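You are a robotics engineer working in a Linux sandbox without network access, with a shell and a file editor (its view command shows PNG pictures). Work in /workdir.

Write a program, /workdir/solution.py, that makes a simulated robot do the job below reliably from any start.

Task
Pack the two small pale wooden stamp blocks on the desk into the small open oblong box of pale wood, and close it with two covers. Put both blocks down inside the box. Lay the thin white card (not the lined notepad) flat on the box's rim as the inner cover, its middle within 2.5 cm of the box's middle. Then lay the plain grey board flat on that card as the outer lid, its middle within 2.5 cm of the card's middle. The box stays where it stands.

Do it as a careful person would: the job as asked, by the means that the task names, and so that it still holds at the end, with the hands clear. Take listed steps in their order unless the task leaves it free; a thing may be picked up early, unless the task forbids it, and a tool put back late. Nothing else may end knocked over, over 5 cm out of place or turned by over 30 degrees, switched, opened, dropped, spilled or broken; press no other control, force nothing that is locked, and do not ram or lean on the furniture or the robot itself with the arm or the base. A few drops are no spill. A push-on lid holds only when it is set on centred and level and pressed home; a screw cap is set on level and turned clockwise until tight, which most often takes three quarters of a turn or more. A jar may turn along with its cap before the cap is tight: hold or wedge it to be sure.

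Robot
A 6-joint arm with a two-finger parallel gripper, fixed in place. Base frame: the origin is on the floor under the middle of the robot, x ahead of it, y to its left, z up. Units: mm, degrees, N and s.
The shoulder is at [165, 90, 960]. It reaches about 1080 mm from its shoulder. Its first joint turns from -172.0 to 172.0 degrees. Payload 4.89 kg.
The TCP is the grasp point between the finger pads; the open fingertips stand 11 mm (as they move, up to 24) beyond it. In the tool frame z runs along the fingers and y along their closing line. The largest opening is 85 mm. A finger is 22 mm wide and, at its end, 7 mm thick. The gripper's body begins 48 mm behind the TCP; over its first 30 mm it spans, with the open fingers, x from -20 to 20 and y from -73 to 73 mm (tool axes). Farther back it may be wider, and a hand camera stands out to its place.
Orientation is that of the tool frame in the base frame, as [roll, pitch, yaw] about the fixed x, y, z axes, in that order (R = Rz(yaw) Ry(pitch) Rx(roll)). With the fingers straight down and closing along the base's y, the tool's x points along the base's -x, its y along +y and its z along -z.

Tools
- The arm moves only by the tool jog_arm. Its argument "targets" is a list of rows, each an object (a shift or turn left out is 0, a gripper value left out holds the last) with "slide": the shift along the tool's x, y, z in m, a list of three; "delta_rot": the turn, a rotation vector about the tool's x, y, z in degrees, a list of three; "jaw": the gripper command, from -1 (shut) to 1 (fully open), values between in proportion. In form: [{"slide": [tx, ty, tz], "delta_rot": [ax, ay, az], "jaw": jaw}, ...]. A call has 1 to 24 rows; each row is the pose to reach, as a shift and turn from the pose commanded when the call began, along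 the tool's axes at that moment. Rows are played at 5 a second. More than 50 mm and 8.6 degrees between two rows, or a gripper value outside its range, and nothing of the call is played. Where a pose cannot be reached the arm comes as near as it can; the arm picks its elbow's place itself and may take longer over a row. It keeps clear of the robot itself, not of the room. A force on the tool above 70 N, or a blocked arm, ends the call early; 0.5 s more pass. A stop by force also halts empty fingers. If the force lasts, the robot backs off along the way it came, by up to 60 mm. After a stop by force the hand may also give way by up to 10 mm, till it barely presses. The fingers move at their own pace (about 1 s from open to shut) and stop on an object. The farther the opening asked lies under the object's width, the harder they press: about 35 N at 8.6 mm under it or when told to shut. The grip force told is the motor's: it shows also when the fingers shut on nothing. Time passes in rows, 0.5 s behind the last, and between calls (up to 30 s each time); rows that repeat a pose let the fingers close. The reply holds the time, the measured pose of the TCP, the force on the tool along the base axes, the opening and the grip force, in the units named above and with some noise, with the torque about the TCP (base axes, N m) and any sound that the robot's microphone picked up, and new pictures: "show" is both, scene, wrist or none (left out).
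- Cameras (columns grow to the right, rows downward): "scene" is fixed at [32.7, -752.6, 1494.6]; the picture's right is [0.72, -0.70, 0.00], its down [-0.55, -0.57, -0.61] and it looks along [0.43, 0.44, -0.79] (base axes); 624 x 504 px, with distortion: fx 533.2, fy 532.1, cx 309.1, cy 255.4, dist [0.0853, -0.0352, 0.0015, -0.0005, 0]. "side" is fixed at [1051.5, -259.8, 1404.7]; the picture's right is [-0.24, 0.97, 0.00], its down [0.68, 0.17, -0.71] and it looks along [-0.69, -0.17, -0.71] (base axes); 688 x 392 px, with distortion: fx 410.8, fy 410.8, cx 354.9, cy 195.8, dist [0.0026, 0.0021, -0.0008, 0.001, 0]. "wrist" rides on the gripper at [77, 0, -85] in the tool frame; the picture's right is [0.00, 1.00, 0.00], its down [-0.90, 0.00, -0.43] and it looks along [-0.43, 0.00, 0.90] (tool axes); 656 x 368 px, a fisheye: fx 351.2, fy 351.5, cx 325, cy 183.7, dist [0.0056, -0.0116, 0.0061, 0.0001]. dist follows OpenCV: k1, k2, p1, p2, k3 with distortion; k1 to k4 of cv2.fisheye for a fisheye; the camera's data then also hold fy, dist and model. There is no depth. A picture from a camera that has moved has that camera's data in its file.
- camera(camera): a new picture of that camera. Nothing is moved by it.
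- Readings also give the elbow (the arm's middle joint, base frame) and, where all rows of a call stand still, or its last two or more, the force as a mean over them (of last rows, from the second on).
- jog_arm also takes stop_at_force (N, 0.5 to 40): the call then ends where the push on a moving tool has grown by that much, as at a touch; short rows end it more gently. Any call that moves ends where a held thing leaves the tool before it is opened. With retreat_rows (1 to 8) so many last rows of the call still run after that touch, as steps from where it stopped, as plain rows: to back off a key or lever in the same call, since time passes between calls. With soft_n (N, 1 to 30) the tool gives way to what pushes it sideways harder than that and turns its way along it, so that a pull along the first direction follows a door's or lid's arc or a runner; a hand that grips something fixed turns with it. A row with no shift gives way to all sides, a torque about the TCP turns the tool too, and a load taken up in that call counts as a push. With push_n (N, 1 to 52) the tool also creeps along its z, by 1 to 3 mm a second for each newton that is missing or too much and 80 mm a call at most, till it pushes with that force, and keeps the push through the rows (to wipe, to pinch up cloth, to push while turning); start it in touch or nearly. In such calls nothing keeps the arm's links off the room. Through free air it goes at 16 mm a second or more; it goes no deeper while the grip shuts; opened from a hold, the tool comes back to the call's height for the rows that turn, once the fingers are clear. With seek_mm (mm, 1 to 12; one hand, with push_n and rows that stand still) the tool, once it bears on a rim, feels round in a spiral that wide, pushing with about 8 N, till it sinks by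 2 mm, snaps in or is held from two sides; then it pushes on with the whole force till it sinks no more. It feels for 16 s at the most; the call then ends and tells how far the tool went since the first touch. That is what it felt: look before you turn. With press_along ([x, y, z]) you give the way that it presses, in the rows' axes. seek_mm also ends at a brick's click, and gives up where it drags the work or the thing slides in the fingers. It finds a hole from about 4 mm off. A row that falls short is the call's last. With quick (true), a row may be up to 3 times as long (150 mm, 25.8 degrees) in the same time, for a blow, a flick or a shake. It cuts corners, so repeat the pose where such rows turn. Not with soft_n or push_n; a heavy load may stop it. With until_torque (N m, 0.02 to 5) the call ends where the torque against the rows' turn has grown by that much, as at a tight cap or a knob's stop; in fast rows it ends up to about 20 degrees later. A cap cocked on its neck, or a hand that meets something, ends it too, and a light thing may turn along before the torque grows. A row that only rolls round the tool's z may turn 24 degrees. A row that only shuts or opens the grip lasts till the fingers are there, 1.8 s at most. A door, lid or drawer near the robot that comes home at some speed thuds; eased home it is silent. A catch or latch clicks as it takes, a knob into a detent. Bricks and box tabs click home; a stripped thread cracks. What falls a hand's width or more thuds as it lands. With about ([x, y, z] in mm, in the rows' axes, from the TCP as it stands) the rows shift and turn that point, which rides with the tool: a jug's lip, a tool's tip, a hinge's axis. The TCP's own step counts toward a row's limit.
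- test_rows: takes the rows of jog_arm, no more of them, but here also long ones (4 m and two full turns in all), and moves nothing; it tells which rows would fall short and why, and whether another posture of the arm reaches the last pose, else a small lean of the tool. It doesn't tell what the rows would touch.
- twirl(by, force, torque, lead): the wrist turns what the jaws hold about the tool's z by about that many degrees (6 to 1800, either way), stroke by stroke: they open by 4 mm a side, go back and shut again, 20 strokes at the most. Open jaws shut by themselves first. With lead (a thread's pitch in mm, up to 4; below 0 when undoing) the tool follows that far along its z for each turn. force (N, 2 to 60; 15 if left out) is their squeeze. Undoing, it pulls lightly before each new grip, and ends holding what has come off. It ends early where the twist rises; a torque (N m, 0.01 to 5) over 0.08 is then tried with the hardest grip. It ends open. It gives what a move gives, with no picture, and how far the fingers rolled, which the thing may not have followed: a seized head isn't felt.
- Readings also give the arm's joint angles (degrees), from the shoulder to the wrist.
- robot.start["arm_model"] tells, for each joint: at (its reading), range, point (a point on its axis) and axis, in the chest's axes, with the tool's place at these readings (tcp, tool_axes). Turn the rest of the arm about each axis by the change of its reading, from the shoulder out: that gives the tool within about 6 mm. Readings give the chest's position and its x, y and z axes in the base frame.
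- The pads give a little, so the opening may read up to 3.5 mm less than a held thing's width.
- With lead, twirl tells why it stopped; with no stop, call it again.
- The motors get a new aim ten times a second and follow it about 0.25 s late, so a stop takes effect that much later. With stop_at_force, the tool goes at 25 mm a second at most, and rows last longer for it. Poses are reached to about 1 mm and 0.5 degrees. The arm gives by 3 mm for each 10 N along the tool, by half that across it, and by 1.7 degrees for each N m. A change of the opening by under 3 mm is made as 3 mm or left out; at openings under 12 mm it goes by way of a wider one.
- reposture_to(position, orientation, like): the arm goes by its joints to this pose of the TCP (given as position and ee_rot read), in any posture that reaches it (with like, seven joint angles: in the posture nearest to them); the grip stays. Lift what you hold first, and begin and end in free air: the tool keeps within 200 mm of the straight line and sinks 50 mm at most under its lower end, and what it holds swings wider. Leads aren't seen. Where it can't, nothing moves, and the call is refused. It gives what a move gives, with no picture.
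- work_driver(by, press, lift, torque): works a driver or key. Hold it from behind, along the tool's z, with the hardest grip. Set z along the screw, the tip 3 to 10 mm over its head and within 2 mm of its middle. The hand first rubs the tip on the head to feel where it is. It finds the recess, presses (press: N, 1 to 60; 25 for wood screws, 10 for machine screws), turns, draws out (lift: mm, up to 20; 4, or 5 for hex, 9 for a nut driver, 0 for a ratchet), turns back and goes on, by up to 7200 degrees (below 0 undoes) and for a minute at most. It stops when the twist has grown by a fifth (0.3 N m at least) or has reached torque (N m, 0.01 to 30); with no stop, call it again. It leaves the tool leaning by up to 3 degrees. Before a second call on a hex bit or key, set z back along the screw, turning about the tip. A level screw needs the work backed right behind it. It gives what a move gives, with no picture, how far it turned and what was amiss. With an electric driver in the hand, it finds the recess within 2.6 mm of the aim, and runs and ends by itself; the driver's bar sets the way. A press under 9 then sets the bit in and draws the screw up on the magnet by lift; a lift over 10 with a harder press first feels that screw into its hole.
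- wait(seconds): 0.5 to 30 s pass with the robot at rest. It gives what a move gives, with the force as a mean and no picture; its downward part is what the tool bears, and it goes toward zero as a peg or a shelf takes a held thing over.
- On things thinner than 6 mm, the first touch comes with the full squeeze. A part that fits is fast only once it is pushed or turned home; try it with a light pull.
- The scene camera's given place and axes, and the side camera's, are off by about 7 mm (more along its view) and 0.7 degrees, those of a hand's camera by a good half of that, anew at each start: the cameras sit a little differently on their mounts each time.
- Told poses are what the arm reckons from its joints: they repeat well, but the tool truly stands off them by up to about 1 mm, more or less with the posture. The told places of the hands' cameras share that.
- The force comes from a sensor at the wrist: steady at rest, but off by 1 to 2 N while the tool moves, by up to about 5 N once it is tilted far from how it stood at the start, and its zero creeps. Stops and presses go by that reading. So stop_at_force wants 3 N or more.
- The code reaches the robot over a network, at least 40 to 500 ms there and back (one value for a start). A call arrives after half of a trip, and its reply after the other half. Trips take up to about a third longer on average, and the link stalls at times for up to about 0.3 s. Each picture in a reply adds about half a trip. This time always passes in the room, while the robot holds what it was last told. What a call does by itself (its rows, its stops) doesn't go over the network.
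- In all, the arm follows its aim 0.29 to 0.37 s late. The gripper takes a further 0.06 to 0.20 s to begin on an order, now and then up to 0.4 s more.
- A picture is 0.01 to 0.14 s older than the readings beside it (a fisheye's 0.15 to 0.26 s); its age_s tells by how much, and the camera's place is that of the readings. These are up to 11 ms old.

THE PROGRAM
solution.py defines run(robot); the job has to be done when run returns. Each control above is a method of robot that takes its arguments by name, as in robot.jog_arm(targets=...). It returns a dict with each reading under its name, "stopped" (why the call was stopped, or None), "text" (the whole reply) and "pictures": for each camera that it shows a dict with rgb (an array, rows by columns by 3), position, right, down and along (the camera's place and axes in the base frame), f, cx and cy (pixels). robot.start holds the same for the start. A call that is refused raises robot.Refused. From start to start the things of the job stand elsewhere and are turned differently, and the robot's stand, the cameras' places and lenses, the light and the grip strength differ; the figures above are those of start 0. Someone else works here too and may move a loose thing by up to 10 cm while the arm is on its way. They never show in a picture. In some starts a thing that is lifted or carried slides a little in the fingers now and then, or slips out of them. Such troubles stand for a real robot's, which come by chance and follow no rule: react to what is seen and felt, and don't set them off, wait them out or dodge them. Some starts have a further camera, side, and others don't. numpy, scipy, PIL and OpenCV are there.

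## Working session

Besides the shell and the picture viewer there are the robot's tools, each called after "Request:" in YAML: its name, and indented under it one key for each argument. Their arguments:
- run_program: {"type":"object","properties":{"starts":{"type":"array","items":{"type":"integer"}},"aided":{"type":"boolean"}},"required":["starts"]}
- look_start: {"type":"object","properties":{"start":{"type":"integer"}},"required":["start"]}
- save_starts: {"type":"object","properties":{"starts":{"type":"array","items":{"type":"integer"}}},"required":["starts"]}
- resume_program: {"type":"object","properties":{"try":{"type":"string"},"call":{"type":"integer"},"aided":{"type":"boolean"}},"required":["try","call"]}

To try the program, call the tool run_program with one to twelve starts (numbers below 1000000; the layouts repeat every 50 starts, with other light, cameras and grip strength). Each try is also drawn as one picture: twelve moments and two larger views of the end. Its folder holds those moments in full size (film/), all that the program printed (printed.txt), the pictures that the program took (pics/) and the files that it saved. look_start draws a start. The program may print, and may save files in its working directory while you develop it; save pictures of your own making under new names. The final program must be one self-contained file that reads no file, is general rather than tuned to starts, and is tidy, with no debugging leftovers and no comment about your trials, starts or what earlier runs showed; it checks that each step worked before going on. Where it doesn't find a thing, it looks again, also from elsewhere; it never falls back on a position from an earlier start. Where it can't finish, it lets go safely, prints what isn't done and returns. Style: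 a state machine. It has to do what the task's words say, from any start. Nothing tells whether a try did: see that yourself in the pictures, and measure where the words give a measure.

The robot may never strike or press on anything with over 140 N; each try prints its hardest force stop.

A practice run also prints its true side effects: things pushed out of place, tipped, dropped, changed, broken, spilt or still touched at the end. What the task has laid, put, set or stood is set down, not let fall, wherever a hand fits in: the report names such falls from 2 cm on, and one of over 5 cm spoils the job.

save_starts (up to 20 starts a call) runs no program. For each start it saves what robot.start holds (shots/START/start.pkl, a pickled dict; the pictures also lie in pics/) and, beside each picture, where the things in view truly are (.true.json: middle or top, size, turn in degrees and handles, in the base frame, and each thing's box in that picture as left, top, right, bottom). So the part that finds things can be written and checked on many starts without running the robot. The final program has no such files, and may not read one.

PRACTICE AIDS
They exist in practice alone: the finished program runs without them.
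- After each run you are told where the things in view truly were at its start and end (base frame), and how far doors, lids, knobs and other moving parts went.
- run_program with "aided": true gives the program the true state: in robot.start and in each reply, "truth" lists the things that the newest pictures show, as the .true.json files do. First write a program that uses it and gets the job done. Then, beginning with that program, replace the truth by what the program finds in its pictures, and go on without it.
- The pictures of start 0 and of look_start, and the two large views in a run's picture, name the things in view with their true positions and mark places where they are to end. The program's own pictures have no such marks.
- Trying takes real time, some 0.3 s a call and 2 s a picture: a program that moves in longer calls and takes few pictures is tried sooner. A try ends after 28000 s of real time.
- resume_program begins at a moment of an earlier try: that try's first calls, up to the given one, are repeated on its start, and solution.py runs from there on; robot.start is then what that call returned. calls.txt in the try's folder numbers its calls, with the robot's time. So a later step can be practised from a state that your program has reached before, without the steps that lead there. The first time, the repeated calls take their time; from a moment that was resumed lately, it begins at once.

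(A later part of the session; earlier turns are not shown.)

Request:
run_program:
  starts: [50,51,53,54,56,60,65,72,78,83]
  aided: true

```text
start 50: the program ran to its end; ended at 332 s after 127 calls; force stops 0; side effects: none; picture: runs/018_start50/film.png
truly, at the start (base frame, mm): wooden stamp middle [421.0, -585.0, 746.0], turned 69.0 degrees; wooden box middle [729.0, -439.0, 760.0], turned 5.0 degrees; wooden stamp middle [602.0, -519.0, 746.0], turned -82.0 degrees; insert card middle [580.0, -427.0, 735.0], turned 0.0 degrees; cane desk top top [150.0, -695.0, 735.0], turned 0.0 degrees; cover board middle [296.0, -533.0, 737.0], turned 0.0 degrees; desk lamp shade middle [736.0, -594.0, 923.0], turned to -0.0 degrees (shut 0.0, open 50.0)
truly, at the end (base frame, mm): wooden stamp middle [689.0, -442.0, 751.0], turned 94.0 degrees; wooden box middle [729.0, -439.0, 760.0], turned 5.0 degrees; wooden stamp middle [747.0, -438.0, 751.0], turned -85.0 degrees; insert card middle [730.0, -433.0, 785.0], turned 5.0 degrees; cane desk top top [150.0, -695.0, 735.0], turned 0.0 degrees; cover board middle [730.0, -428.0, 788.0], turned 9.0 degrees; desk lamp shade middle [736.0, -594.0, 923.0], turned to -0.0 degrees (shut 0.0, open 50.0)
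truly, parts that move: desk lamp shade turns from 0 (shut) to 50 (open) degrees: -0 at the start, -0 to -0 on the way, -0 at the end; desk lamp button slides from 0 (shut) to 2 (open) mm: -0 at the start, -0 to -0 on the way, -0 at the end; keyboard delete key slides from 0 (shut) to 2 (open) mm: -0 at the start, -0 to -0 on the way, -0 at the end; keyboard dash key slides from 0 (shut) to 2 (open) mm: -0 at the start, -0 to -0 on the way, -0 at the end; keyboard zero key slides from 0 (shut) to 2 (open) mm: -0 at the start, -0 to -0 on the way, -0 at the end; keyboard enter key slides from 0 (shut) to 2 (open) mm: -0 at the start, -0 to -0 on the way, -0 at the end; keyboard p key slides from 0 (shut) to 2 (open) mm: -0 at the start, -0 to -0 on the way, -0 at the end; keyboard nine key slides from 0 (shut) to 2 (open) mm: -0 at the start, -0 to -0 on the way, -0 at the end
Done.
MD CB TS PS CB MR CB TS PS CB SC SC TC LC CC SC SC TC LC CC | t 332 calls 127 pics 27 real 575

start 51: the program ran to its end; ended at 385 s after 142 calls; force stops 0; side effects: none; picture: runs/018_start51/film.png
truly, at the start (base frame, mm): wooden stamp middle [311.0, -586.0, 746.0], turned -11.0 degrees; wooden box middle [738.0, -441.0, 760.0], turned 5.0 degrees; wooden stamp middle [200.0, -543.0, 746.0], turned -1.0 degrees; insert card middle [403.0, -480.0, 735.0], turned 0.0 degrees; cane desk top top [50.0, -695.0, 735.0], turned 0.0 degrees; cover board middle [218.0, -432.0, 737.0], turned 0.0 degrees
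truly, at the end (base frame, mm): wooden stamp middle [716.0, -442.0, 751.0], turned -84.0 degrees; wooden box middle [738.0, -441.0, 760.0], turned 5.0 degrees; wooden stamp middle [772.0, -437.0, 751.0], turned -84.0 degrees; insert card middle [739.0, -439.0, 785.0], turned 6.0 degrees; cane desk top top [50.0, -695.0, 735.0], turned 0.0 degrees; cover board middle [745.0, -433.0, 788.0], turned 14.0 degrees; desk lamp shade middle [636.0, -594.0, 923.0], turned to -0.0 degrees (shut 0.0, open 50.0)
truly, parts that move: desk lamp shade turns from 0 (shut) to 50 (open) degrees: -0 at the start, -0 to -0 on the way, -0 at the end; desk lamp button slides from 0 (shut) to 2 (open) mm: -0 at the start, -0 to -0 on the way, -0 at the end; keyboard delete key slides from 0 (shut) to 2 (open) mm: -0 at the start, -0 to -0 on the way, -0 at the end; keyboard zero key slides from 0 (shut) to 2 (open) mm: -0 at the start, -0 to -0 on the way, -0 at the end; keyboard nine key slides from 0 (shut) to 2 (open) mm: -0 at the start, -0 to -0 on the way, -0 at the end; keyboard dash key slides from 0 (shut) to 2 (open) mm: -0 at the start, -0 to -0 on the way, -0 at the end; keyboard eight key slides from 0 (shut) to 2 (open) mm: -0 at the start, -0 to -0 on the way, -0 at the end; keyboard p key slides from 0 (shut) to 2 (open) mm: -0 at the start, -0 to -0 on the way, -0 at the end
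MAKE_ROOM: the fingers met something on their way into the box
Done.
MD CB TS PS CB MR R S CB MR CB TS PS CB SC SC TC LC CC SC SC TC LC CC | t 385 calls 142 pics 33 real 655

start 53: the program ran to its end; ended at 329 s after 137 calls; force stops 0; side effects: none; picture: runs/018_start53/film.png
truly, at the start (base frame, mm): wooden stamp middle [680.0, -604.0, 746.0], turned 143.0 degrees; wooden box middle [733.0, -498.0, 760.0], turned 5.0 degrees; wooden stamp middle [420.0, -607.0, 746.0], turned 150.0 degrees; insert card middle [502.0, -468.0, 735.0], turned 0.0 degrees; cane desk top top [150.0, -745.0, 735.0], turned 0.0 degrees; cover board middle [255.0, -498.0, 737.0], turned 0.0 degrees; file folder middle [2.0, -599.0, 984.0], turned -3.0 degrees; file folder middle [18.0, -594.0, 987.0], turned -3.0 degrees; spiral notebook middle [-14.0, -603.0, 977.0], turned -3.0 degrees; sketchbook middle [-30.0, -609.0, 962.0], turned -3.0 degrees; journal middle [-46.0, -609.0, 962.0], turned -3.0 degrees; planner middle [-72.0, -607.0, 959.0], turned -3.0 degrees; book middle [-96.0, -621.0, 942.0], turned -3.0 degrees; book middle [-120.0, -620.0, 944.0], turned -3.0 degrees; file folder middle [-145.0, -588.0, 987.0], turned -3.0 degrees; padded envelope middle [-160.0, -588.0, 984.0], turned -3.0 degrees
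truly, at the end (base frame, mm): wooden stamp middle [751.0, -496.0, 751.0], turned 95.0 degrees; wooden box middle [733.0, -498.0, 760.0], turned 5.0 degrees; wooden stamp middle [693.0, -503.0, 751.0], turned 94.0 degrees; insert card middle [732.0, -493.0, 785.0], turned 5.0 degrees; cane desk top top [150.0, -745.0, 735.0], turned 0.0 degrees; cover board middle [733.0, -490.0, 788.0], turned 6.0 degrees; desk lamp shade middle [736.0, -644.0, 923.0], turned to -0.0 degrees (shut 0.0, open 50.0)
truly, parts that move: desk lamp shade turns from 0 (shut) to 50 (open) degrees: -0 at the start, -0 to -0 on the way, -0 at the end; keyboard delete key slides from 0 (shut) to 2 (open) mm: -0 at the start, -0 to -0 on the way, -0 at the end; keyboard dash key slides from 0 (shut) to 2 (open) mm: -0 at the start, -0 to -0 on the way, -0 at the end; keyboard zero key slides from 0 (shut) to 2 (open) mm: -0 at the start, -0 to -0 on the way, -0 at the end; keyboard enter key slides from 0 (shut) to 2 (open) mm: -0 at the start, -0 to -0 on the way, -0 at the end; keyboard p key slides from 0 (shut) to 2 (open) mm: -0 at the start, -0 to -0 on the way, -0 at the end; keyboard nine key slides from 0 (shut) to 2 (open) mm: -0 at the start, -0 to -0 on the way, -0 at the end; desk lamp button slides from 0 (shut) to 2 (open) mm: -0 at the start, -0 to -0 on the way, -0 at the end
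Done.
MD CB TS PS CB MR CB TS PS TS PS CB SC SC TC LC CC SC SC TC LC CC | t 329 calls 137 pics 29 real 564

start 54: the program ran to its end; ended at 499 s after 171 calls; force stops 0; side effects: none; picture: runs/018_start54/film.png
truly, at the start (base frame, mm): wooden stamp middle [439.0, -564.0, 746.0], turned 5.0 degrees; wooden box middle [722.0, -527.0, 760.0], turned 5.0 degrees; wooden stamp middle [512.0, -440.0, 746.0], turned -156.0 degrees; insert card middle [318.0, -565.0, 735.0], turned 0.0 degrees; cane desk top top [100.0, -745.0, 735.0], turned 0.0 degrees; cover board middle [109.0, -567.0, 737.0], turned 0.0 degrees; file folder middle [-32.0, -594.0, 987.0], turned -3.0 degrees; file folder middle [-48.0, -599.0, 984.0], turned -3.0 degrees; spiral notebook middle [-64.0, -603.0, 977.0], turned -3.0 degrees; sketchbook middle [-80.0, -609.0, 962.0], turned -3.0 degrees; journal middle [-96.0, -609.0, 962.0], turned -3.0 degrees; planner middle [-122.0, -607.0, 959.0], turned -3.0 degrees; book middle [-146.0, -621.0, 942.0], turned -3.0 degrees; desk lamp shade middle [686.0, -644.0, 923.0], turned to -0.0 degrees (shut 0.0, open 50.0)
truly, at the end (base frame, mm): wooden stamp middle [743.0, -524.0, 751.0], turned -85.0 degrees; wooden box middle [722.0, -527.0, 760.0], turned 5.0 degrees; wooden stamp middle [685.0, -529.0, 751.0], turned 94.0 degrees; insert card middle [720.0, -522.0, 785.0], turned 5.0 degrees; cane desk top top [100.0, -745.0, 735.0], turned 0.0 degrees; cover board middle [719.0, -518.0, 788.0], turned 4.0 degrees; desk lamp shade middle [686.0, -644.0, 923.0], turned to -0.0 degrees (shut 0.0, open 50.0)
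truly, parts that move: desk lamp shade turns from 0 (shut) to 50 (open) degrees: -0 at the start, -0 to -0 on the way, -0 at the end; desk lamp button slides from 0 (shut) to 2 (open) mm: -0 at the start, -0 to -0 on the way, -0 at the end; keyboard delete key slides from 0 (shut) to 2 (open) mm: -0 at the start, -0 to -0 on the way, -0 at the end; keyboard dash key slides from 0 (shut) to 2 (open) mm: -0 at the start, -0 to -0 on the way, -0 at the end; keyboard zero key slides from 0 (shut) to 2 (open) mm: -0 at the start, -0 to -0 on the way, -0 at the end; keyboard enter key slides from 0 (shut) to 2 (open) mm: -0 at the start, -0 to -0 on the way, -0 at the end; keyboard p key slides from 0 (shut) to 2 (open) mm: -0 at the start, -0 to -0 on the way, -0 at the end; keyboard nine key slides from 0 (shut) to 2 (open) mm: -0 at the start, -0 to -0 on the way, -0 at the end
TAKE_STAMP: the fingers did not close on the stamp
Done.
MD CB TS TS PS CB MR CB TS R S CB TS PS CB SC SC SC TC LC CC SC SC SC TC LC CC | t 499 calls 171 pics 41 real 800

start 56: the program ran to its end; ended at 439 s after 156 calls; force stops 0; side effects: none; picture: runs/018_start56/film.png
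truly, at the start (base frame, mm): wooden stamp middle [480.0, -542.0, 746.0], turned -5.0 degrees; wooden box middle [841.0, -527.0, 760.0], turned 5.0 degrees; wooden stamp middle [282.0, -644.0, 746.0], turned -97.0 degrees; insert card middle [659.0, -512.0, 735.0], turned 0.0 degrees; cane desk top top [150.0, -745.0, 735.0], turned 0.0 degrees; cover board middle [161.0, -517.0, 737.0], turned 0.0 degrees
truly, at the end (base frame, mm): wooden stamp middle [861.0, -529.0, 751.0], turned 95.0 degrees; wooden box middle [841.0, -527.0, 760.0], turned 5.0 degrees; wooden stamp middle [803.0, -531.0, 751.0], turned -86.0 degrees; insert card middle [839.0, -520.0, 785.0], turned 5.0 degrees; cane desk top top [150.0, -745.0, 735.0], turned 0.0 degrees; cover board middle [839.0, -516.0, 788.0], turned 5.0 degrees; desk lamp shade middle [736.0, -644.0, 923.0], turned to -0.0 degrees (shut 0.0, open 50.0)
truly, parts that move: desk lamp shade turns from 0 (shut) to 50 (open) degrees: -0 at the start, -0 to -0 on the way, -0 at the end; keyboard delete key slides from 0 (shut) to 2 (open) mm: -0 at the start, -0 to -0 on the way, -0 at the end; keyboard zero key slides from 0 (shut) to 2 (open) mm: -0 at the start, -0 to -0 on the way, -0 at the end; desk lamp button slides from 0 (shut) to 2 (open) mm: -0 at the start, -0 to -0 on the way, -0 at the end; keyboard dash key slides from 0 (shut) to 2 (open) mm: -0 at the start, -0 to -0 on the way, -0 at the end; keyboard nine key slides from 0 (shut) to 2 (open) mm: -0 at the start, -0 to -0 on the way, -0 at the end; keyboard eight key slides from 0 (shut) to 2 (open) mm: -0 at the start, -0 to -0 on the way, -0 at the end; keyboard p key slides from 0 (shut) to 2 (open) mm: -0 at the start, -0 to -0 on the way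, -0 at the end
TAKE_STAMP: the fingers did not close on the stamp
Done.
MD CB TS PS CB MR CB TS R S CB TS PS CB SC SC TC LC CC SC SC SC TC LC CC | t 439 calls 156 pics 37 real 736

start 60: the program ran to its end; ended at 336 s after 133 calls; force stops 0; side effects: none; picture: runs/018_start60/film.png
truly, at the start (base frame, mm): wooden stamp middle [473.0, -629.0, 746.0], turned -71.0 degrees; wooden box middle [653.0, -539.0, 760.0], turned 5.0 degrees; wooden stamp middle [211.0, -654.0, 746.0], turned -165.0 degrees; insert card middle [442.0, -513.0, 735.0], turned 0.0 degrees; cane desk top top [50.0, -795.0, 735.0], turned 0.0 degrees; cover board middle [82.0, -534.0, 737.0], turned 0.0 degrees
truly, at the end (base frame, mm): wooden stamp middle [669.0, -538.0, 751.0], turned -85.0 degrees; wooden box middle [653.0, -539.0, 760.0], turned 5.0 degrees; wooden stamp middle [613.0, -542.0, 751.0], turned -86.0 degrees; insert card middle [650.0, -537.0, 785.0], turned 5.0 degrees; cane desk top top [50.0, -795.0, 735.0], turned 0.0 degrees; cover board middle [651.0, -540.0, 788.0], turned 5.0 degrees; desk lamp shade middle [636.0, -694.0, 923.0], turned to -0.0 degrees (shut 0.0, open 50.0)
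truly, parts that move: desk lamp shade turns from 0 (shut) to 50 (open) degrees: -0 at the start, -0 to -0 on the way, -0 at the end; keyboard delete key slides from 0 (shut) to 2 (open) mm: -0 at the start, -0 to -0 on the way, -0 at the end; keyboard zero key slides from 0 (shut) to 2 (open) mm: -0 at the start, -0 to -0 on the way, -0 at the end; keyboard dash key slides from 0 (shut) to 2 (open) mm: -0 at the start, -0 to -0 on the way, -0 at the end; keyboard nine key slides from 0 (shut) to 2 (open) mm: -0 at the start, -0 to -0 on the way, -0 at the end; desk lamp button slides from 0 (shut) to 2 (open) mm: -0 at the start, -0 to -0 on the way, -0 at the end; keyboard eight key slides from 0 (shut) to 2 (open) mm: -0 at the start, -0 to -0 on the way, -0 at the end; keyboard p key slides from 0 (shut) to 2 (open) mm: -0 at the start, -0 to -0 on the way, -0 at the end
Done.
MD CB TS PS CB MR CB TS PS CB SC SC TC LC CC SC SC SC TC LC CC | t 336 calls 133 pics 29 real 572

start 65: the program ran to its end; ended at 444 s after 172 calls; force stops 0; side effects: none; picture: runs/018_start65/film.png
truly, at the start (base frame, mm): wooden stamp middle [564.0, -612.0, 746.0], turned -174.0 degrees; wooden box middle [699.0, -523.0, 760.0], turned 5.0 degrees; wooden stamp middle [389.0, -603.0, 746.0], turned 132.0 degrees; insert card middle [408.0, -451.0, 735.0], turned 0.0 degrees; cane desk top top [50.0, -745.0, 735.0], turned 0.0 degrees; cover board middle [139.0, -496.0, 737.0], turned 0.0 degrees; file folder middle [-82.0, -594.0, 987.0], turned -3.0 degrees; file folder middle [-98.0, -599.0, 984.0], turned -3.0 degrees; spiral notebook middle [-114.0, -603.0, 977.0], turned -3.0 degrees; sketchbook middle [-130.0, -609.0, 962.0], turned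 -3.0 degrees; journal middle [-146.0, -609.0, 962.0], turned -3.0 degrees; planner middle [-172.0, -607.0, 959.0], turned -3.0 degrees; file folder middle [-245.0, -588.0, 987.0], turned -3.0 degrees; book middle [-196.0, -621.0, 942.0], turned -3.0 degrees; padded envelope middle [-260.0, -588.0, 984.0], turned -3.0 degrees; book middle [-220.0, -620.0, 944.0], turned -3.0 degrees
truly, at the end (base frame, mm): wooden stamp middle [717.0, -521.0, 751.0], turned 95.0 degrees; wooden box middle [698.0, -523.0, 760.0], turned 5.0 degrees; wooden stamp middle [659.0, -526.0, 751.0], turned 94.0 degrees; insert card middle [699.0, -517.0, 785.0], turned 5.0 degrees; cane desk top top [50.0, -745.0, 735.0], turned 0.0 degrees; cover board middle [698.0, -514.0, 788.0], turned 5.0 degrees; desk lamp shade middle [636.0, -644.0, 923.0], turned to -0.0 degrees (shut 0.0, open 50.0)
truly, parts that move: desk lamp shade turns from 0 (shut) to 50 (open) degrees: -0 at the start, -0 to -0 on the way, -0 at the end; desk lamp button slides from 0 (shut) to 2 (open) mm: -0 at the start, -0 to -0 on the way, -0 at the end; keyboard delete key slides from 0 (shut) to 2 (open) mm: -0 at the start, -0 to -0 on the way, -0 at the end; keyboard zero key slides from 0 (shut) to 2 (open) mm: -0 at the start, -0 to -0 on the way, -0 at the end; keyboard dash key slides from 0 (shut) to 2 (open) mm: -0 at the start, -0 to -0 on the way, -0 at the end; keyboard nine key slides from 0 (shut) to 2 (open) mm: -0 at the start, -0 to -0 on the way, -0 at the end; keyboard p key slides from 0 (shut) to 2 (open) mm: -0 at the start, -0 to -0 on the way, -0 at the end; keyboard eight key slides from 0 (shut) to 2 (open) mm: -0 at the start, -0 to -0 on the way, -0 at the end
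TAKE_STAMP: the fingers did not close on the stamp
Done.
MD CB TS R S CB TS PS CB MR CB TS PS TS PS CB SC SC TC LC CC SC SC SC TC LC CC | t 444 calls 172 pics 39 real 719

start 72: the program ran to its end; ended at 476 s after 170 calls; force stops 0; side effects: none; picture: runs/018_start72/film.png
truly, at the start (base frame, mm): wooden stamp middle [557.0, -811.0, 746.0], turned -125.0 degrees; wooden box middle [561.0, -571.0, 760.0], turned 5.0 degrees; wooden stamp middle [413.0, -430.0, 746.0], turned 52.0 degrees; insert card middle [523.0, -428.0, 735.0], turned 0.0 degrees; cane desk top top [100.0, -695.0, 735.0], turned 0.0 degrees; cover board middle [162.0, -490.0, 737.0], turned 0.0 degrees; file folder middle [-32.0, -544.0, 987.0], turned -3.0 degrees; file folder middle [-48.0, -549.0, 984.0], turned -3.0 degrees; spiral notebook middle [-64.0, -553.0, 977.0], turned -3.0 degrees; sketchbook middle [-80.0, -559.0, 962.0], turned -3.0 degrees; journal middle [-96.0, -559.0, 962.0], turned -3.0 degrees; desk lamp shade middle [686.0, -594.0, 923.0], turned to -0.0 degrees (shut 0.0, open 50.0); planner middle [-122.0, -557.0, 959.0], turned -3.0 degrees
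truly, at the end (base frame, mm): wooden stamp middle [541.0, -573.0, 751.0], turned -85.0 degrees; wooden box middle [561.0, -571.0, 760.0], turned 5.0 degrees; wooden stamp middle [599.0, -567.0, 751.0], turned -84.0 degrees; insert card middle [559.0, -566.0, 785.0], turned 5.0 degrees; cane desk top top [100.0, -695.0, 735.0], turned 0.0 degrees; cover board middle [557.0, -562.0, 788.0], turned 5.0 degrees; desk lamp shade middle [686.0, -594.0, 923.0], turned to -0.0 degrees (shut 0.0, open 50.0)
truly, parts that move: desk lamp shade turns from 0 (shut) to 50 (open) degrees: -0 at the start, -0 to -0 on the way, -0 at the end; desk lamp button slides from 0 (shut) to 2 (open) mm: -0 at the start, -0 to -0 on the way, -0 at the end; keyboard delete key slides from 0 (shut) to 2 (open) mm: -0 at the start, -0 to -0 on the way, -0 at the end; keyboard zero key slides from 0 (shut) to 2 (open) mm: -0 at the start, -0 to -0 on the way, -0 at the end; keyboard nine key slides from 0 (shut) to 2 (open) mm: -0 at the start, -0 to -0 on the way, -0 at the end; keyboard dash key slides from 0 (shut) to 2 (open) mm: -0 at the start, -0 to -0 on the way, -0 at the end; keyboard eight key slides from 0 (shut) to 2 (open) mm: -0 at the start, -0 to -0 on the way, -0 at the end; keyboard p key slides from 0 (shut) to 2 (open) mm: -0 at the start, -0 to -0 on the way, -0 at the end
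PUT_STAMP: there is no room to set the stamp down
Done.
MD CB TS PS R S CB TS PS CB MR CB TS PS CB SC SC TC LC CC SC SC SC TC LC CC | t 476 calls 170 pics 37 real 752

start 78: the program ran to its end; ended at 470 s after 156 calls; force stops 0; side effects: none; picture: runs/018_start78/film.png
truly, at the start (base frame, mm): wooden stamp middle [330.0, -660.0, 746.0], turned 60.0 degrees; wooden box middle [738.0, -553.0, 760.0], turned 5.0 degrees; wooden stamp middle [308.0, -551.0, 746.0], turned -76.0 degrees; insert card middle [562.0, -561.0, 735.0], turned 0.0 degrees; cane desk top top [100.0, -795.0, 735.0], turned 0.0 degrees; cover board middle [142.0, -618.0, 737.0], turned 0.0 degrees; desk lamp shade middle [686.0, -694.0, 923.0], turned to -0.0 degrees (shut 0.0, open 50.0)
truly, at the end (base frame, mm): wooden stamp middle [758.0, -550.0, 751.0], turned 95.0 degrees; wooden box middle [738.0, -553.0, 760.0], turned 5.0 degrees; wooden stamp middle [700.0, -556.0, 751.0], turned -86.0 degrees; insert card middle [736.0, -549.0, 785.0], turned 5.0 degrees; cane desk top top [100.0, -795.0, 735.0], turned 0.0 degrees; cover board middle [734.0, -545.0, 788.0], turned 5.0 degrees; desk lamp shade middle [686.0, -694.0, 923.0], turned to -0.0 degrees (shut 0.0, open 50.0)
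truly, parts that move: desk lamp shade turns from 0 (shut) to 50 (open) degrees: -0 at the start, -0 to -0 on the way, -0 at the end; desk lamp button slides from 0 (shut) to 2 (open) mm: -0 at the start, -0 to -0 on the way, -0 at the end; keyboard delete key slides from 0 (shut) to 2 (open) mm: -0 at the start, -0 to -0 on the way, -0 at the end; keyboard zero key slides from 0 (shut) to 2 (open) mm: -0 at the start, -0 to -0 on the way, -0 at the end; keyboard dash key slides from 0 (shut) to 2 (open) mm: -0 at the start, -0 to -0 on the way, -0 at the end; keyboard nine key slides from 0 (shut) to 2 (open) mm: -0 at the start, -0 to -0 on the way, -0 at the end; keyboard p key slides from 0 (shut) to 2 (open) mm: -0 at the start, -0 to -0 on the way, -0 at the end; keyboard enter key slides from 0 (shut) to 2 (open) mm: -0 at the start, -0 to -0 on the way, -0 at the end
TAKE_STAMP: the fingers did not close on the stamp
Done.
MD CB TS PS CB MR CB TS R S CB TS PS CB SC SC TC LC CC SC SC SC TC LC CC | t 470 calls 156 pics 37 real 716

start 83: the program ran to its end; ended at 504 s after 198 calls; force stops 0; side effects: none; picture: runs/018_start83/film.png
truly, at the start (base frame, mm): wooden stamp middle [533.0, -445.0, 746.0], turned 60.0 degrees; wooden box middle [696.0, -507.0, 760.0], turned 5.0 degrees; wooden stamp middle [367.0, -467.0, 746.0], turned 131.0 degrees; insert card middle [516.0, -530.0, 735.0], turned 0.0 degrees; cane desk top top [150.0, -745.0, 735.0], turned 0.0 degrees; cover board middle [277.0, -490.0, 737.0], turned 0.0 degrees
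truly, at the end (base frame, mm): wooden stamp middle [677.0, -509.0, 751.0], turned 96.0 degrees; wooden box middle [696.0, -507.0, 760.0], turned 5.0 degrees; wooden stamp middle [734.0, -504.0, 751.0], turned 96.0 degrees; insert card middle [697.0, -501.0, 785.0], turned 5.0 degrees; cane desk top top [150.0, -745.0, 735.0], turned 0.0 degrees; cover board middle [696.0, -496.0, 788.0], turned 5.0 degrees; desk lamp shade middle [736.0, -644.0, 923.0], turned to -0.0 degrees (shut 0.0, open 50.0)
truly, parts that move: desk lamp shade turns from 0 (shut) to 50 (open) degrees: -0 at the start, -0 to -0 on the way, -0 at the end; keyboard delete key slides from 0 (shut) to 2 (open) mm: -0 at the start, -0 to -0 on the way, -0 at the end; keyboard dash key slides from 0 (shut) to 2 (open) mm: -0 at the start, -0 to -0 on the way, -0 at the end; keyboard zero key slides from 0 (shut) to 2 (open) mm: -0 at the start, -0 to -0 on the way, -0 at the end; keyboard nine key slides from 0 (shut) to 2 (open) mm: -0 at the start, -0 to -0 on the way, -0 at the end; keyboard p key slides from 0 (shut) to 2 (open) mm: -0 at the start, -0 to -0 on the way, -0 at the end; keyboard enter key slides from 0 (shut) to 2 (open) mm: -0 at the start, -0 to -0 on the way, -0 at the end; keyboard eight key slides from 0 (shut) to 2 (open) mm: -0 at the start, -0 to -0 on the way, -0 at the end
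TAKE_STAMP: the fingers did not close on the stamp
TAKE_STAMP: the arm was stopped: stopped in row 5: the held thing left the tool; the commanded pose is now the measured one
PUT_STAMP: there is no room to set the stamp down
Done.
MD CB TS R S CB TS PS CB MR CB TS R S CB TS PS R S CB TS PS CB SC SC TC LC CC SC SC TC LC CC | t 504 calls 198 pics 51 real 833
```

```bash
cd /workdir; for s in 51 54 56 65 72 78 83; do echo "--- $s"; grep -B7 -A0 '^!!' runs/018_start$s/log.txt | grep -v '      |\|truth' | cut -c1-170; done; grep -h 'MOVED' runs/018*/log.txt | cut -c1-150
```

```text
--- 51
  recognise box box@(738,-440,734,y5) s0.90 e(0.1 0.7 -0.0)
  packed stamp@(731,-441,739,y95) s1.00 e(-1.4 -0.9 -1.0)
== make_room call 41 t 111.8
   #42 jog n2  t115 p[755.5, -457.0, 933.5] F[-0.3, 0.9, 0.6] w0.0 q[-42, 51, 45, 97, 90, 2] 
   #43 jog n9  t118 p[768.3, -438.2, 836.4] F[0.6, 1.1, 0.7] w0.0 q[-41, 55, 53, 108, 90, 44] 
   #44 jog n18 {'stop_at_force': 4.0} t122 p[768.2, -438.2, 786.3] F[0.2, -0.1, 1.8] w0.0 q[-41, 58, 54, 113, 90, 44] stopped in row 16: the force on the tool changed by 
!! Trouble('the fingers met something on their way into the box')
--- 54
   #58 camera
  confirm stamp True
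   #59 jog n2  t177 p[424.8, -562.3, 817.2] F[0.8, -0.5, 1.1] w50.4 q[-73, 34, 97, 135, 76, -78] 
   #60 jog n14 {'stop_at_force': 4.0} t181 p[436.5, -562.7, 768.0] F[0.8, -1.8, 1.5] w50.4 q[-72, 39, 97, 140, 76, -77] 
** MOVED wooden stamp ([472.0, -621.0, 746.0], 2.0, 0) from ([439.0, -564.0, 746.0], 5.0, 0) take_stamp # 60
   #61 jog n2  t183 p[436.5, -563.0, 768.1] F[0.8, -1.2, 1.3] w0.0 q[-72, 39, 97, 140, 76, -77] 
   #62 jog n2  t185 p[436.4, -563.0, 768.1] F[0.6, -1.5, 1.4] w50.4 q[-72, 39, 97, 140, 76, -77] 
!! Trouble('the fingers did not close on the stamp')
--- 56
  confirm stamp True
   #55 jog n2  t152 p[501.8, -543.3, 815.0] F[0.2, 0.0, 0.4] w49.9 q[-56, 46, 72, 106, 105, -50] 
** MOVED wooden stamp ([448.0, -597.0, 747.0], -1.0, 0) from ([480.0, -542.0, 746.0], -5.0, 0) take_stamp # 55
   #56 jog n14 {'stop_at_force': 4.0} t155 p[484.3, -541.6, 767.7] F[0.7, 0.5, -0.6] w49.9 q[-57, 48, 76, 112, 106, -51] 
** MOVED wooden stamp ([438.0, -617.0, 746.0], -2.0, 0) from ([448.0, -597.0, 747.0], -1.0, 0) take_stamp # 56
   #57 jog n2  t157 p[484.3, -541.7, 767.7] F[0.5, 0.4, 0.2] w0.0 q[-57, 48, 76, 112, 105, -51] 
   #58 jog n2  t159 p[484.3, -541.7, 767.7] F[0.6, 0.3, 0.4] w49.9 q[-57, 48, 76, 112, 105, -51] 
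!! Trouble('the fingers did not close on the stamp')
--- 65
  confirm stamp True
   #29 jog n2  t81 p[379.3, -592.3, 815.4] F[0.5, -0.1, 0.3] w50.2 q[-75, 33, 103, 149, 83, -26] 
** MOVED wooden stamp ([442.0, -576.0, 746.0], 128.0, 0) from ([389.0, -603.0, 746.0], 132.0, 0) take_stamp # 29
   #30 jog n14 {'stop_at_force': 4.0} t84 p[387.2, -601.4, 769.3] F[0.6, -0.3, 0.1] w50.2 q[-75, 39, 101, 153, 83, -25] 
** MOVED wooden stamp ([470.0, -561.0, 746.0], 134.0, 0) from ([442.0, -576.0, 746.0], 128.0, 0) take_stamp # 30
   #31 jog n2  t86 p[387.1, -601.4, 769.3] F[0.8, -0.2, 0.3] w0.0 q[-75, 39, 101, 153, 83, -25] 
   #32 jog n2  t88 p[387.1, -601.4, 769.3] F[0.8, -0.3, 0.4] w49.5 q[-75, 39, 101, 153, 83, -25] 
!! Trouble('the fingers did not close on the stamp')
--- 72
  confirm stamp True
   #31 jog n2  t94 p[400.2, -446.0, 814.2] F[-0.1, 0.0, 0.0] w50.5 q[-73, 27, 107, 123, 73, 53] 
   #32 jog n14 {'stop_at_force': 4.0} t98 p[410.5, -432.0, 767.8] F[0.4, -0.4, 0.2] w50.5 q[-72, 31, 110, 130, 73, 54] 
   #33 jog n2  t100 p[410.5, -432.0, 767.9] F[-0.2, 0.0, 0.5] w33.9 q[-72, 31, 110, 130, 73, 54] 
   #34 jog n9  t102 p[397.0, -471.4, 828.9] F[0.1, 0.4, -0.9] w33.9 q[-74, 28, 102, 118, 73, 52] 
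== put_stamp call 34 t 102.3
!! Trouble('there is no room to set the stamp down')
--- 78
  confirm stamp True
   #54 jog n2  t160 p[330.5, -657.7, 815.5] F[-0.2, 0.2, 0.4] w50.1 q[-78, 40, 84, 124, 89, 41] 
** MOVED wooden stamp ([388.0, -667.0, 746.0], 55.0, 0) from ([330.0, -660.0, 746.0], 60.0, 0) take_stamp # 54
   #55 jog n14 {'stop_at_force': 4.0} t163 p[330.7, -657.8, 765.8] F[0.2, 0.3, 0.3] w50.1 q[-78, 44, 85, 130, 89, 41] 
** MOVED wooden stamp ([409.0, -671.0, 746.0], 54.0, 0) from ([388.0, -667.0, 746.0], 55.0, 0) take_stamp # 55
   #56 jog n2  t166 p[330.8, -657.9, 766.0] F[0.4, 0.3, 0.1] w0.0 q[-78, 44, 85, 130, 89, 41] 
   #57 jog n2  t168 p[330.8, -657.9, 766.0] F[0.4, 0.2, 0.2] w50.1 q[-78, 44, 85, 130, 89, 41] 
!! Trouble('the fingers did not close on the stamp')
--- 83
   #28 camera
  confirm stamp True
   #29 jog n2  t75 p[361.8, -459.9, 816.9] F[0.0, 0.3, 0.6] w50.4 q[-72, 22, 120, 149, 86, -23] 
   #30 jog n14 {'stop_at_force': 4.0} t78 p[365.2, -465.8, 767.8] F[0.1, 0.3, 0.2] w50.4 q[-71, 29, 120, 156, 87, -22] 
** MOVED wooden stamp ([408.0, -523.0, 746.0], 117.0, 0) from ([367.0, -467.0, 746.0], 131.0, 0) take_stamp # 30
   #31 jog n2  t80 p[365.2, -465.8, 767.8] F[0.2, 0.4, 0.3] w0.0 q[-71, 29, 120, 156, 87, -22] 
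   #32 jog n2  t82 p[365.2, -465.8, 767.8] F[0.1, 0.4, 0.4] w50.4 q[-71, 29, 120, 156, 87, -22] 
!! Trouble('the fingers did not close on the stamp')
--
  confirm stamp True
   #77 jog n2  t198 p[533.4, -444.6, 815.9] F[-0.1, 0.6, 1.5] w50.0 q[-55, 33, 96, 130, 89, 65] 
   #78 jog n14 {'stop_at_force': 4.0} t201 p[533.0, -445.0, 766.9] F[1.1, 0.4, 1.2] w50.0 q[-55, 38, 97, 136, 89, 65] 
   #79 jog n2  t203 p[532.5, -445.1, 767.1] F[0.4, 0.2, 1.1] w34.0 q[-55, 38, 97, 136, 90, 65] 
   #80 jog n13  t204 p[533.4, -465.2, 794.5] F[0.7, 0.5, 0.0] w0.0 q[-56, 37, 94, 131, 90, 64] stopped in row 5: the held thing left the tool; the commande
** SLID wooden stamp take_stamp # 80 [12.4 -5.9 27.9] ([535.0, -451.0, 746.0], 55.0, 0)
!! Trouble('the arm was stopped: stopped in row 5: the held thing left the tool; the commanded pose is now the measured one')
--
  confirm stamp True
   #101 jog n2  t261 p[534.3, -449.9, 816.1] F[0.2, 0.1, 0.9] w50.4 q[-55, 34, 95, 130, 90, 69] 
   #102 jog n14 {'stop_at_force': 4.0} t264 p[535.1, -450.8, 766.6] F[0.5, 0.2, 0.7] w50.4 q[-55, 39, 96, 135, 90, 70] 
   #103 jog n2  t266 p[535.1, -450.8, 766.7] F[0.4, 0.2, 0.9] w34.0 q[-55, 39, 96, 135, 90, 69] 
   #104 jog n12  t269 p[535.4, -521.2, 830.7] F[0.6, 0.8, -0.2] w34.0 q[-58, 38, 84, 123, 90, 66] 
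== put_stamp call 104 t 269.0
!! Trouble('there is no room to set the stamp down')
** MOVED wooden stamp ([472.0, -621.0, 746.0], 2.0, 0) from ([439.0, -564.0, 746.0], 5.0, 0) take_stamp # 60
** MOVED wooden stamp ([448.0, -597.0, 747.0], -1.0, 0) from ([480.0, -542.0, 746.0], -5.0, 0) take_stamp # 55
** MOVED wooden stamp ([438.0, -617.0, 746.0], -2.0, 0) from ([448.0, -597.0, 747.0], -1.0, 0) take_stamp # 56
** MOVED wooden stamp ([442.0, -576.0, 746.0], 128.0, 0) from ([389.0, -603.0, 746.0], 132.0, 0) take_stamp # 29
** MOVED wooden stamp ([470.0, -561.0, 746.0], 134.0, 0) from ([442.0, -576.0, 746.0], 128.0, 0) take_stamp # 30
** MOVED wooden stamp ([388.0, -667.0, 746.0], 55.0, 0) from ([330.0, -660.0, 746.0], 60.0, 0) take_stamp # 54
** MOVED wooden stamp ([409.0, -671.0, 746.0], 54.0, 0) from ([388.0, -667.0, 746.0], 55.0, 0) take_stamp # 55
** MOVED wooden stamp ([408.0, -523.0, 746.0], 117.0, 0) from ([367.0, -467.0, 746.0], 131.0, 0) take_stamp # 30
```

```bash
cd /workdir && grep -A45 '== make_room call 41' runs/018_start51/log.txt | grep -v 'camera' | cut -c1-200 | grep -v 'survey\|jog n2[0-9] ' | head -40; grep -n '^ *44\b' runs/018_start51/calls.txt | cut -c1-400; grep plan_stamp runs/018_start{72,83}/log.txt
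```

```text
== make_room call 41 t 111.8
   #42 jog n2  t115 p[755.5, -457.0, 933.5] F[-0.3, 0.9, 0.6] w0.0 q[-42, 51, 45, 97, 90, 2] 
   #43 jog n9  t118 p[768.3, -438.2, 836.4] F[0.6, 1.1, 0.7] w0.0 q[-41, 55, 53, 108, 90, 44] 
   #44 jog n18 {'stop_at_force': 4.0} t122 p[768.2, -438.2, 786.3] F[0.2, -0.1, 1.8] w0.0 q[-41, 58, 54, 113, 90, 44] stopped in row 16: the force on the tool changed by as much 
      truth wooden stamp ([762.0, -438.0, 751.0], -78.0, 0)
!! Trouble('the fingers met something on their way into the box')
== recover call 44 t 121.6
   #45 jog n12 {'stop_at_force': 15.0} t125 p[769.0, -437.1, 836.8] F[0.3, -0.4, 0.5] w0.0 q[-40, 55, 52, 108, 90, 44] 
   #46 jog n17  t130 p[300.0, -400.2, 1165.5] F[0.8, 0.7, 0.8] w85.1 q[-75, -5, 92, 86, 90, 14] 
   #47 jog n2  t131 p[300.1, -400.2, 1164.2] F[0.0, -0.2, 0.6] w85.1 q[-75, -6, 92, 86, 90, 14] 
   #49 jog n8  t134 p[560.3, -439.9, 1111.6] F[0.7, 0.6, 0.6] w85.1 q[-56, 21, 69, 89, 79, 82] 
   #51 jog n8  t136 p[379.2, -549.3, 1131.1] F[-0.2, 0.6, 0.2] w85.1 q[-73, 22, 63, 78, 87, 17] 
   #53 jog n14  t140 p[480.2, -629.6, 1119.6] F[-0.7, 0.7, 0.5] w85.1 q[-66, 37, 42, 80, 90, -66] 
   #55 jog n12  t144 p[740.4, -438.7, 1020.8] F[-0.2, 0.6, 0.3] w85.1 q[-42, 46, 42, 88, 89, -87] 
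  things box@(738,-441,734,y5) s0.89 e(0.2 0.3 0.1) card@(403,-481,734,y-0) s0.92 e(-0.2 -0.5 -0.2) board@(218,-432,734,y-90) s0.86 e(-0.0 0.2 -0.3) stamp@(310,-585,734,y-15) s0.97 e(-1.2 0.6 -3.9) st
== check_box call 56 t 143.8
   #57 jog n15  t165 p[754.6, -457.8, 933.2] F[0.3, 0.2, 0.7] w85.1 q[-42, 51, 45, 97, 90, 2] 
  recognise box box@(739,-440,734,y5) s0.91 e(0.5 0.7 0.1)
  packed stamp@(761,-438,739,y100) s1.00 e(-1.1 -0.3 -1.9)
== make_room call 58 t 164.6
   #59 jog n2  t168 p[754.6, -457.8, 933.3] F[0.0, 0.0, 0.7] w0.0 q[-42, 51, 45, 97, 90, 2] 
   #60 jog n9  t170 p[721.1, -442.0, 836.4] F[0.5, 0.7, 1.0] w0.0 q[-43, 49, 63, 113, 90, 41] 
   #61 jog n18 {'stop_at_force': 4.0} t175 p[721.3, -442.1, 771.8] F[-0.8, 0.8, 1.0] w0.0 q[-43, 54, 65, 119, 90, 41] 
   #62 jog n10 {'stop_at_force': 4.0} t178 p[743.2, -440.2, 772.1] F[-0.4, 1.1, 0.8] w0.0 q[-42, 56, 61, 117, 90, 42] 
      truth wooden stamp ([772.0, -437.0, 751.0], -84.0, 0)
   #63 jog n4  t179 p[721.1, -441.4, 771.8] F[0.7, -0.3, 0.3] w0.0 q[-43, 54, 66, 120, 90, 41] 
   #64 jog n5  t181 p[721.2, -441.8, 836.5] F[-0.2, 0.5, -0.1] w0.0 q[-43, 49, 63, 113, 90, 41] 
== check_box call 64 t 181.0
   #65 jog n9  t185 p[753.9, -456.9, 933.0] F[-0.3, 1.0, -0.4] w85.1 q[-42, 51, 46, 97, 90, 2] 
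  recognise box box@(738,-440,734,y5) s0.91 e(0.3 0.5 0.0)
  packed stamp@(773,-437,739,y100) s1.00 e(0.6 -0.5 4.0)
== take_stamp call 66 t 184.9
   #67 jog n15  t190 p[310.2, -618.3, 866.7] F[0.1, 0.9, -0.3] w85.1 q[-79, 31, 90, 122, 90, 10] 
  recognise stamp stamp@(311,-586,734,y-11) s1.00 e(0.0 0.2 -0.0)
   plan_stamp Pinch(quarter=2, lean=0, shift=0.0, skew=0, play=16, tumble=False)
   #69 jog n2  t192 p[310.4, -618.1, 866.9] F[0.2, 0.9, 0.0] w50.4 q[-79, 31, 90, 122, 90, 10] 
   #70 jog n14  t196 p[311.7, -586.0, 831.5] F[0.1, 0.7, 0.3] w50.4 q[-78, 31, 98, 129, 90, -67] 
44:44 121.6 s jog_arm
runs/018_start72/log.txt:   plan_stamp Pinch(quarter=0, lean=-20, shift=0.0, skew=0, play=16, tumble=False)
runs/018_start72/log.txt:   plan_stamp Pinch(quarter=0, lean=-20, shift=0.0, skew=0, play=16, tumble=False)
runs/018_start72/log.txt:   plan_stamp Pinch(quarter=2, lean=-20, shift=0.0, skew=0, play=16, tumble=False)
runs/018_start83/log.txt:   plan_stamp Pinch(quarter=2, lean=8, shift=0.0, skew=0, play=16, tumble=False)
runs/018_start83/log.txt:   plan_stamp Pinch(quarter=2, lean=8, shift=0.0, skew=0, play=16, tumble=False)
runs/018_start83/log.txt:   plan_stamp Pinch(quarter=0, lean=0, shift=0.0, skew=0, play=16, tumble=False)
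runs/018_start83/log.txt:   plan_stamp Pinch(quarter=0, lean=0, shift=0.0, skew=0, play=16, tumble=False)
runs/018_start83/log.txt:   plan_stamp Pinch(quarter=0, lean=0, shift=0.0, skew=0, play=16, tumble=False)
```

```bash
cd /workdir && grep 'MOVED' runs/0{07,08,09,14,15,17,18}*/log.txt | sed 's/runs.//; s/.log.txt:\*\* MOVED//; s/\.0//g; s/wooden //; s/insert //; s/cover //' | cut -c1-130
```

```text
008_start3 stamp ([335, -643, 746], 148, 0) from ([420, -607, 746], 150, 0) take_stamp # 28
008_start5 stamp ([329, -662, 746], -56, 0) from ([273, -670, 746], -52, 0) take_stamp # 25
009_start15 stamp ([627, -599, 746], -177, 0) from ([564, -612, 746], -174, 0) take_stamp # 48
009_start21 stamp ([312, -590, 746], -7, 0) from ([336, -645, 746], -8, 0) take_stamp # 53
009_start21 stamp ([299, -559, 746], 4, 0) from ([312, -590, 746], -7, 0) take_stamp # 54
009_start9 board ([118, -620, 737], 0, 0) from ([141, -524, 737], 0, 0) slide_cover # 94
014_start3 stamp ([636, -562, 746], 143, 0) from ([680, -604, 746], 143, 0) take_stamp # 111
014_start4 stamp ([454, -495, 746], -161, 0) from ([439, -564, 746], 5, 0) map_desk # 12
014_start6 stamp ([478, -600, 746], -1, 0) from ([480, -542, 746], -5, 0) take_stamp # 27
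014_start6 stamp ([477, -622, 746], -1, 0) from ([478, -600, 746], -1, 0) take_stamp # 28
015_start17 stamp ([324, -513, 746], -94, 0) from ([294, -568, 746], -93, 0) take_stamp # 27
015_start17 stamp ([340, -482, 746], -93, 0) from ([325, -511, 747], -94, 0) take_stamp # 29
015_start20 card ([344, -561, 735], 0, 0) from ([422, -515, 735], 0, 0) slide_# 96
015_start23 stamp ([620, -586, 752], 117, 90) from ([688, -574, 751], 94, 0) put_stamp # 59
015_start24 stamp ([432, -510, 747], -90, 0) from ([377, -485, 746], -81, 0) take_stamp # 27
015_start24 stamp ([445, -515, 746], -90, 0) from ([432, -510, 747], -90, 0) take_stamp # 28
015_start24 stamp ([465, -524, 746], -90, 0) from ([445, -515, 746], -90, 0) take_stamp # 29
017_start29 card ([818, -565, 790], -2, 11) from ([788, -552, 785], 5, 0) lay_# 150
017_start29 card ([819, -573, 785], -3, 0) from ([818, -565, 790], -3, 10) lay_# 152
017_start31 card ([477, -447, 735], -4, 0) from ([552, -390, 735], -4, 0) take_# 137
017_start34 stamp ([418, -635, 747], 150, 180) from ([417, -572, 747], -175, 180) take_stamp # 180
017_start36 stamp ([361, -623, 746], -108, 0) from ([303, -619, 746], -115, 0) take_stamp # 29
018_start54 stamp ([472, -621, 746], 2, 0) from ([439, -564, 746], 5, 0) take_stamp # 60
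018_start56 stamp ([448, -597, 747], -1, 0) from ([480, -542, 746], -5, 0) take_stamp # 55
018_start56 stamp ([438, -617, 746], -2, 0) from ([448, -597, 747], -1, 0) take_stamp # 56
018_start65 stamp ([442, -576, 746], 128, 0) from ([389, -603, 746], 132, 0) take_stamp # 29
018_start65 stamp ([470, -561, 746], 134, 0) from ([442, -576, 746], 128, 0) take_stamp # 30
018_start78 stamp ([388, -667, 746], 55, 0) from ([330, -660, 746], 60, 0) take_stamp # 54
018_start78 stamp ([409, -671, 746], 54, 0) from ([388, -667, 746], 55, 0) take_stamp # 55
018_start83 stamp ([408, -523, 746], 117, 0) from ([367, -467, 746], 131, 0) take_stamp # 30
```

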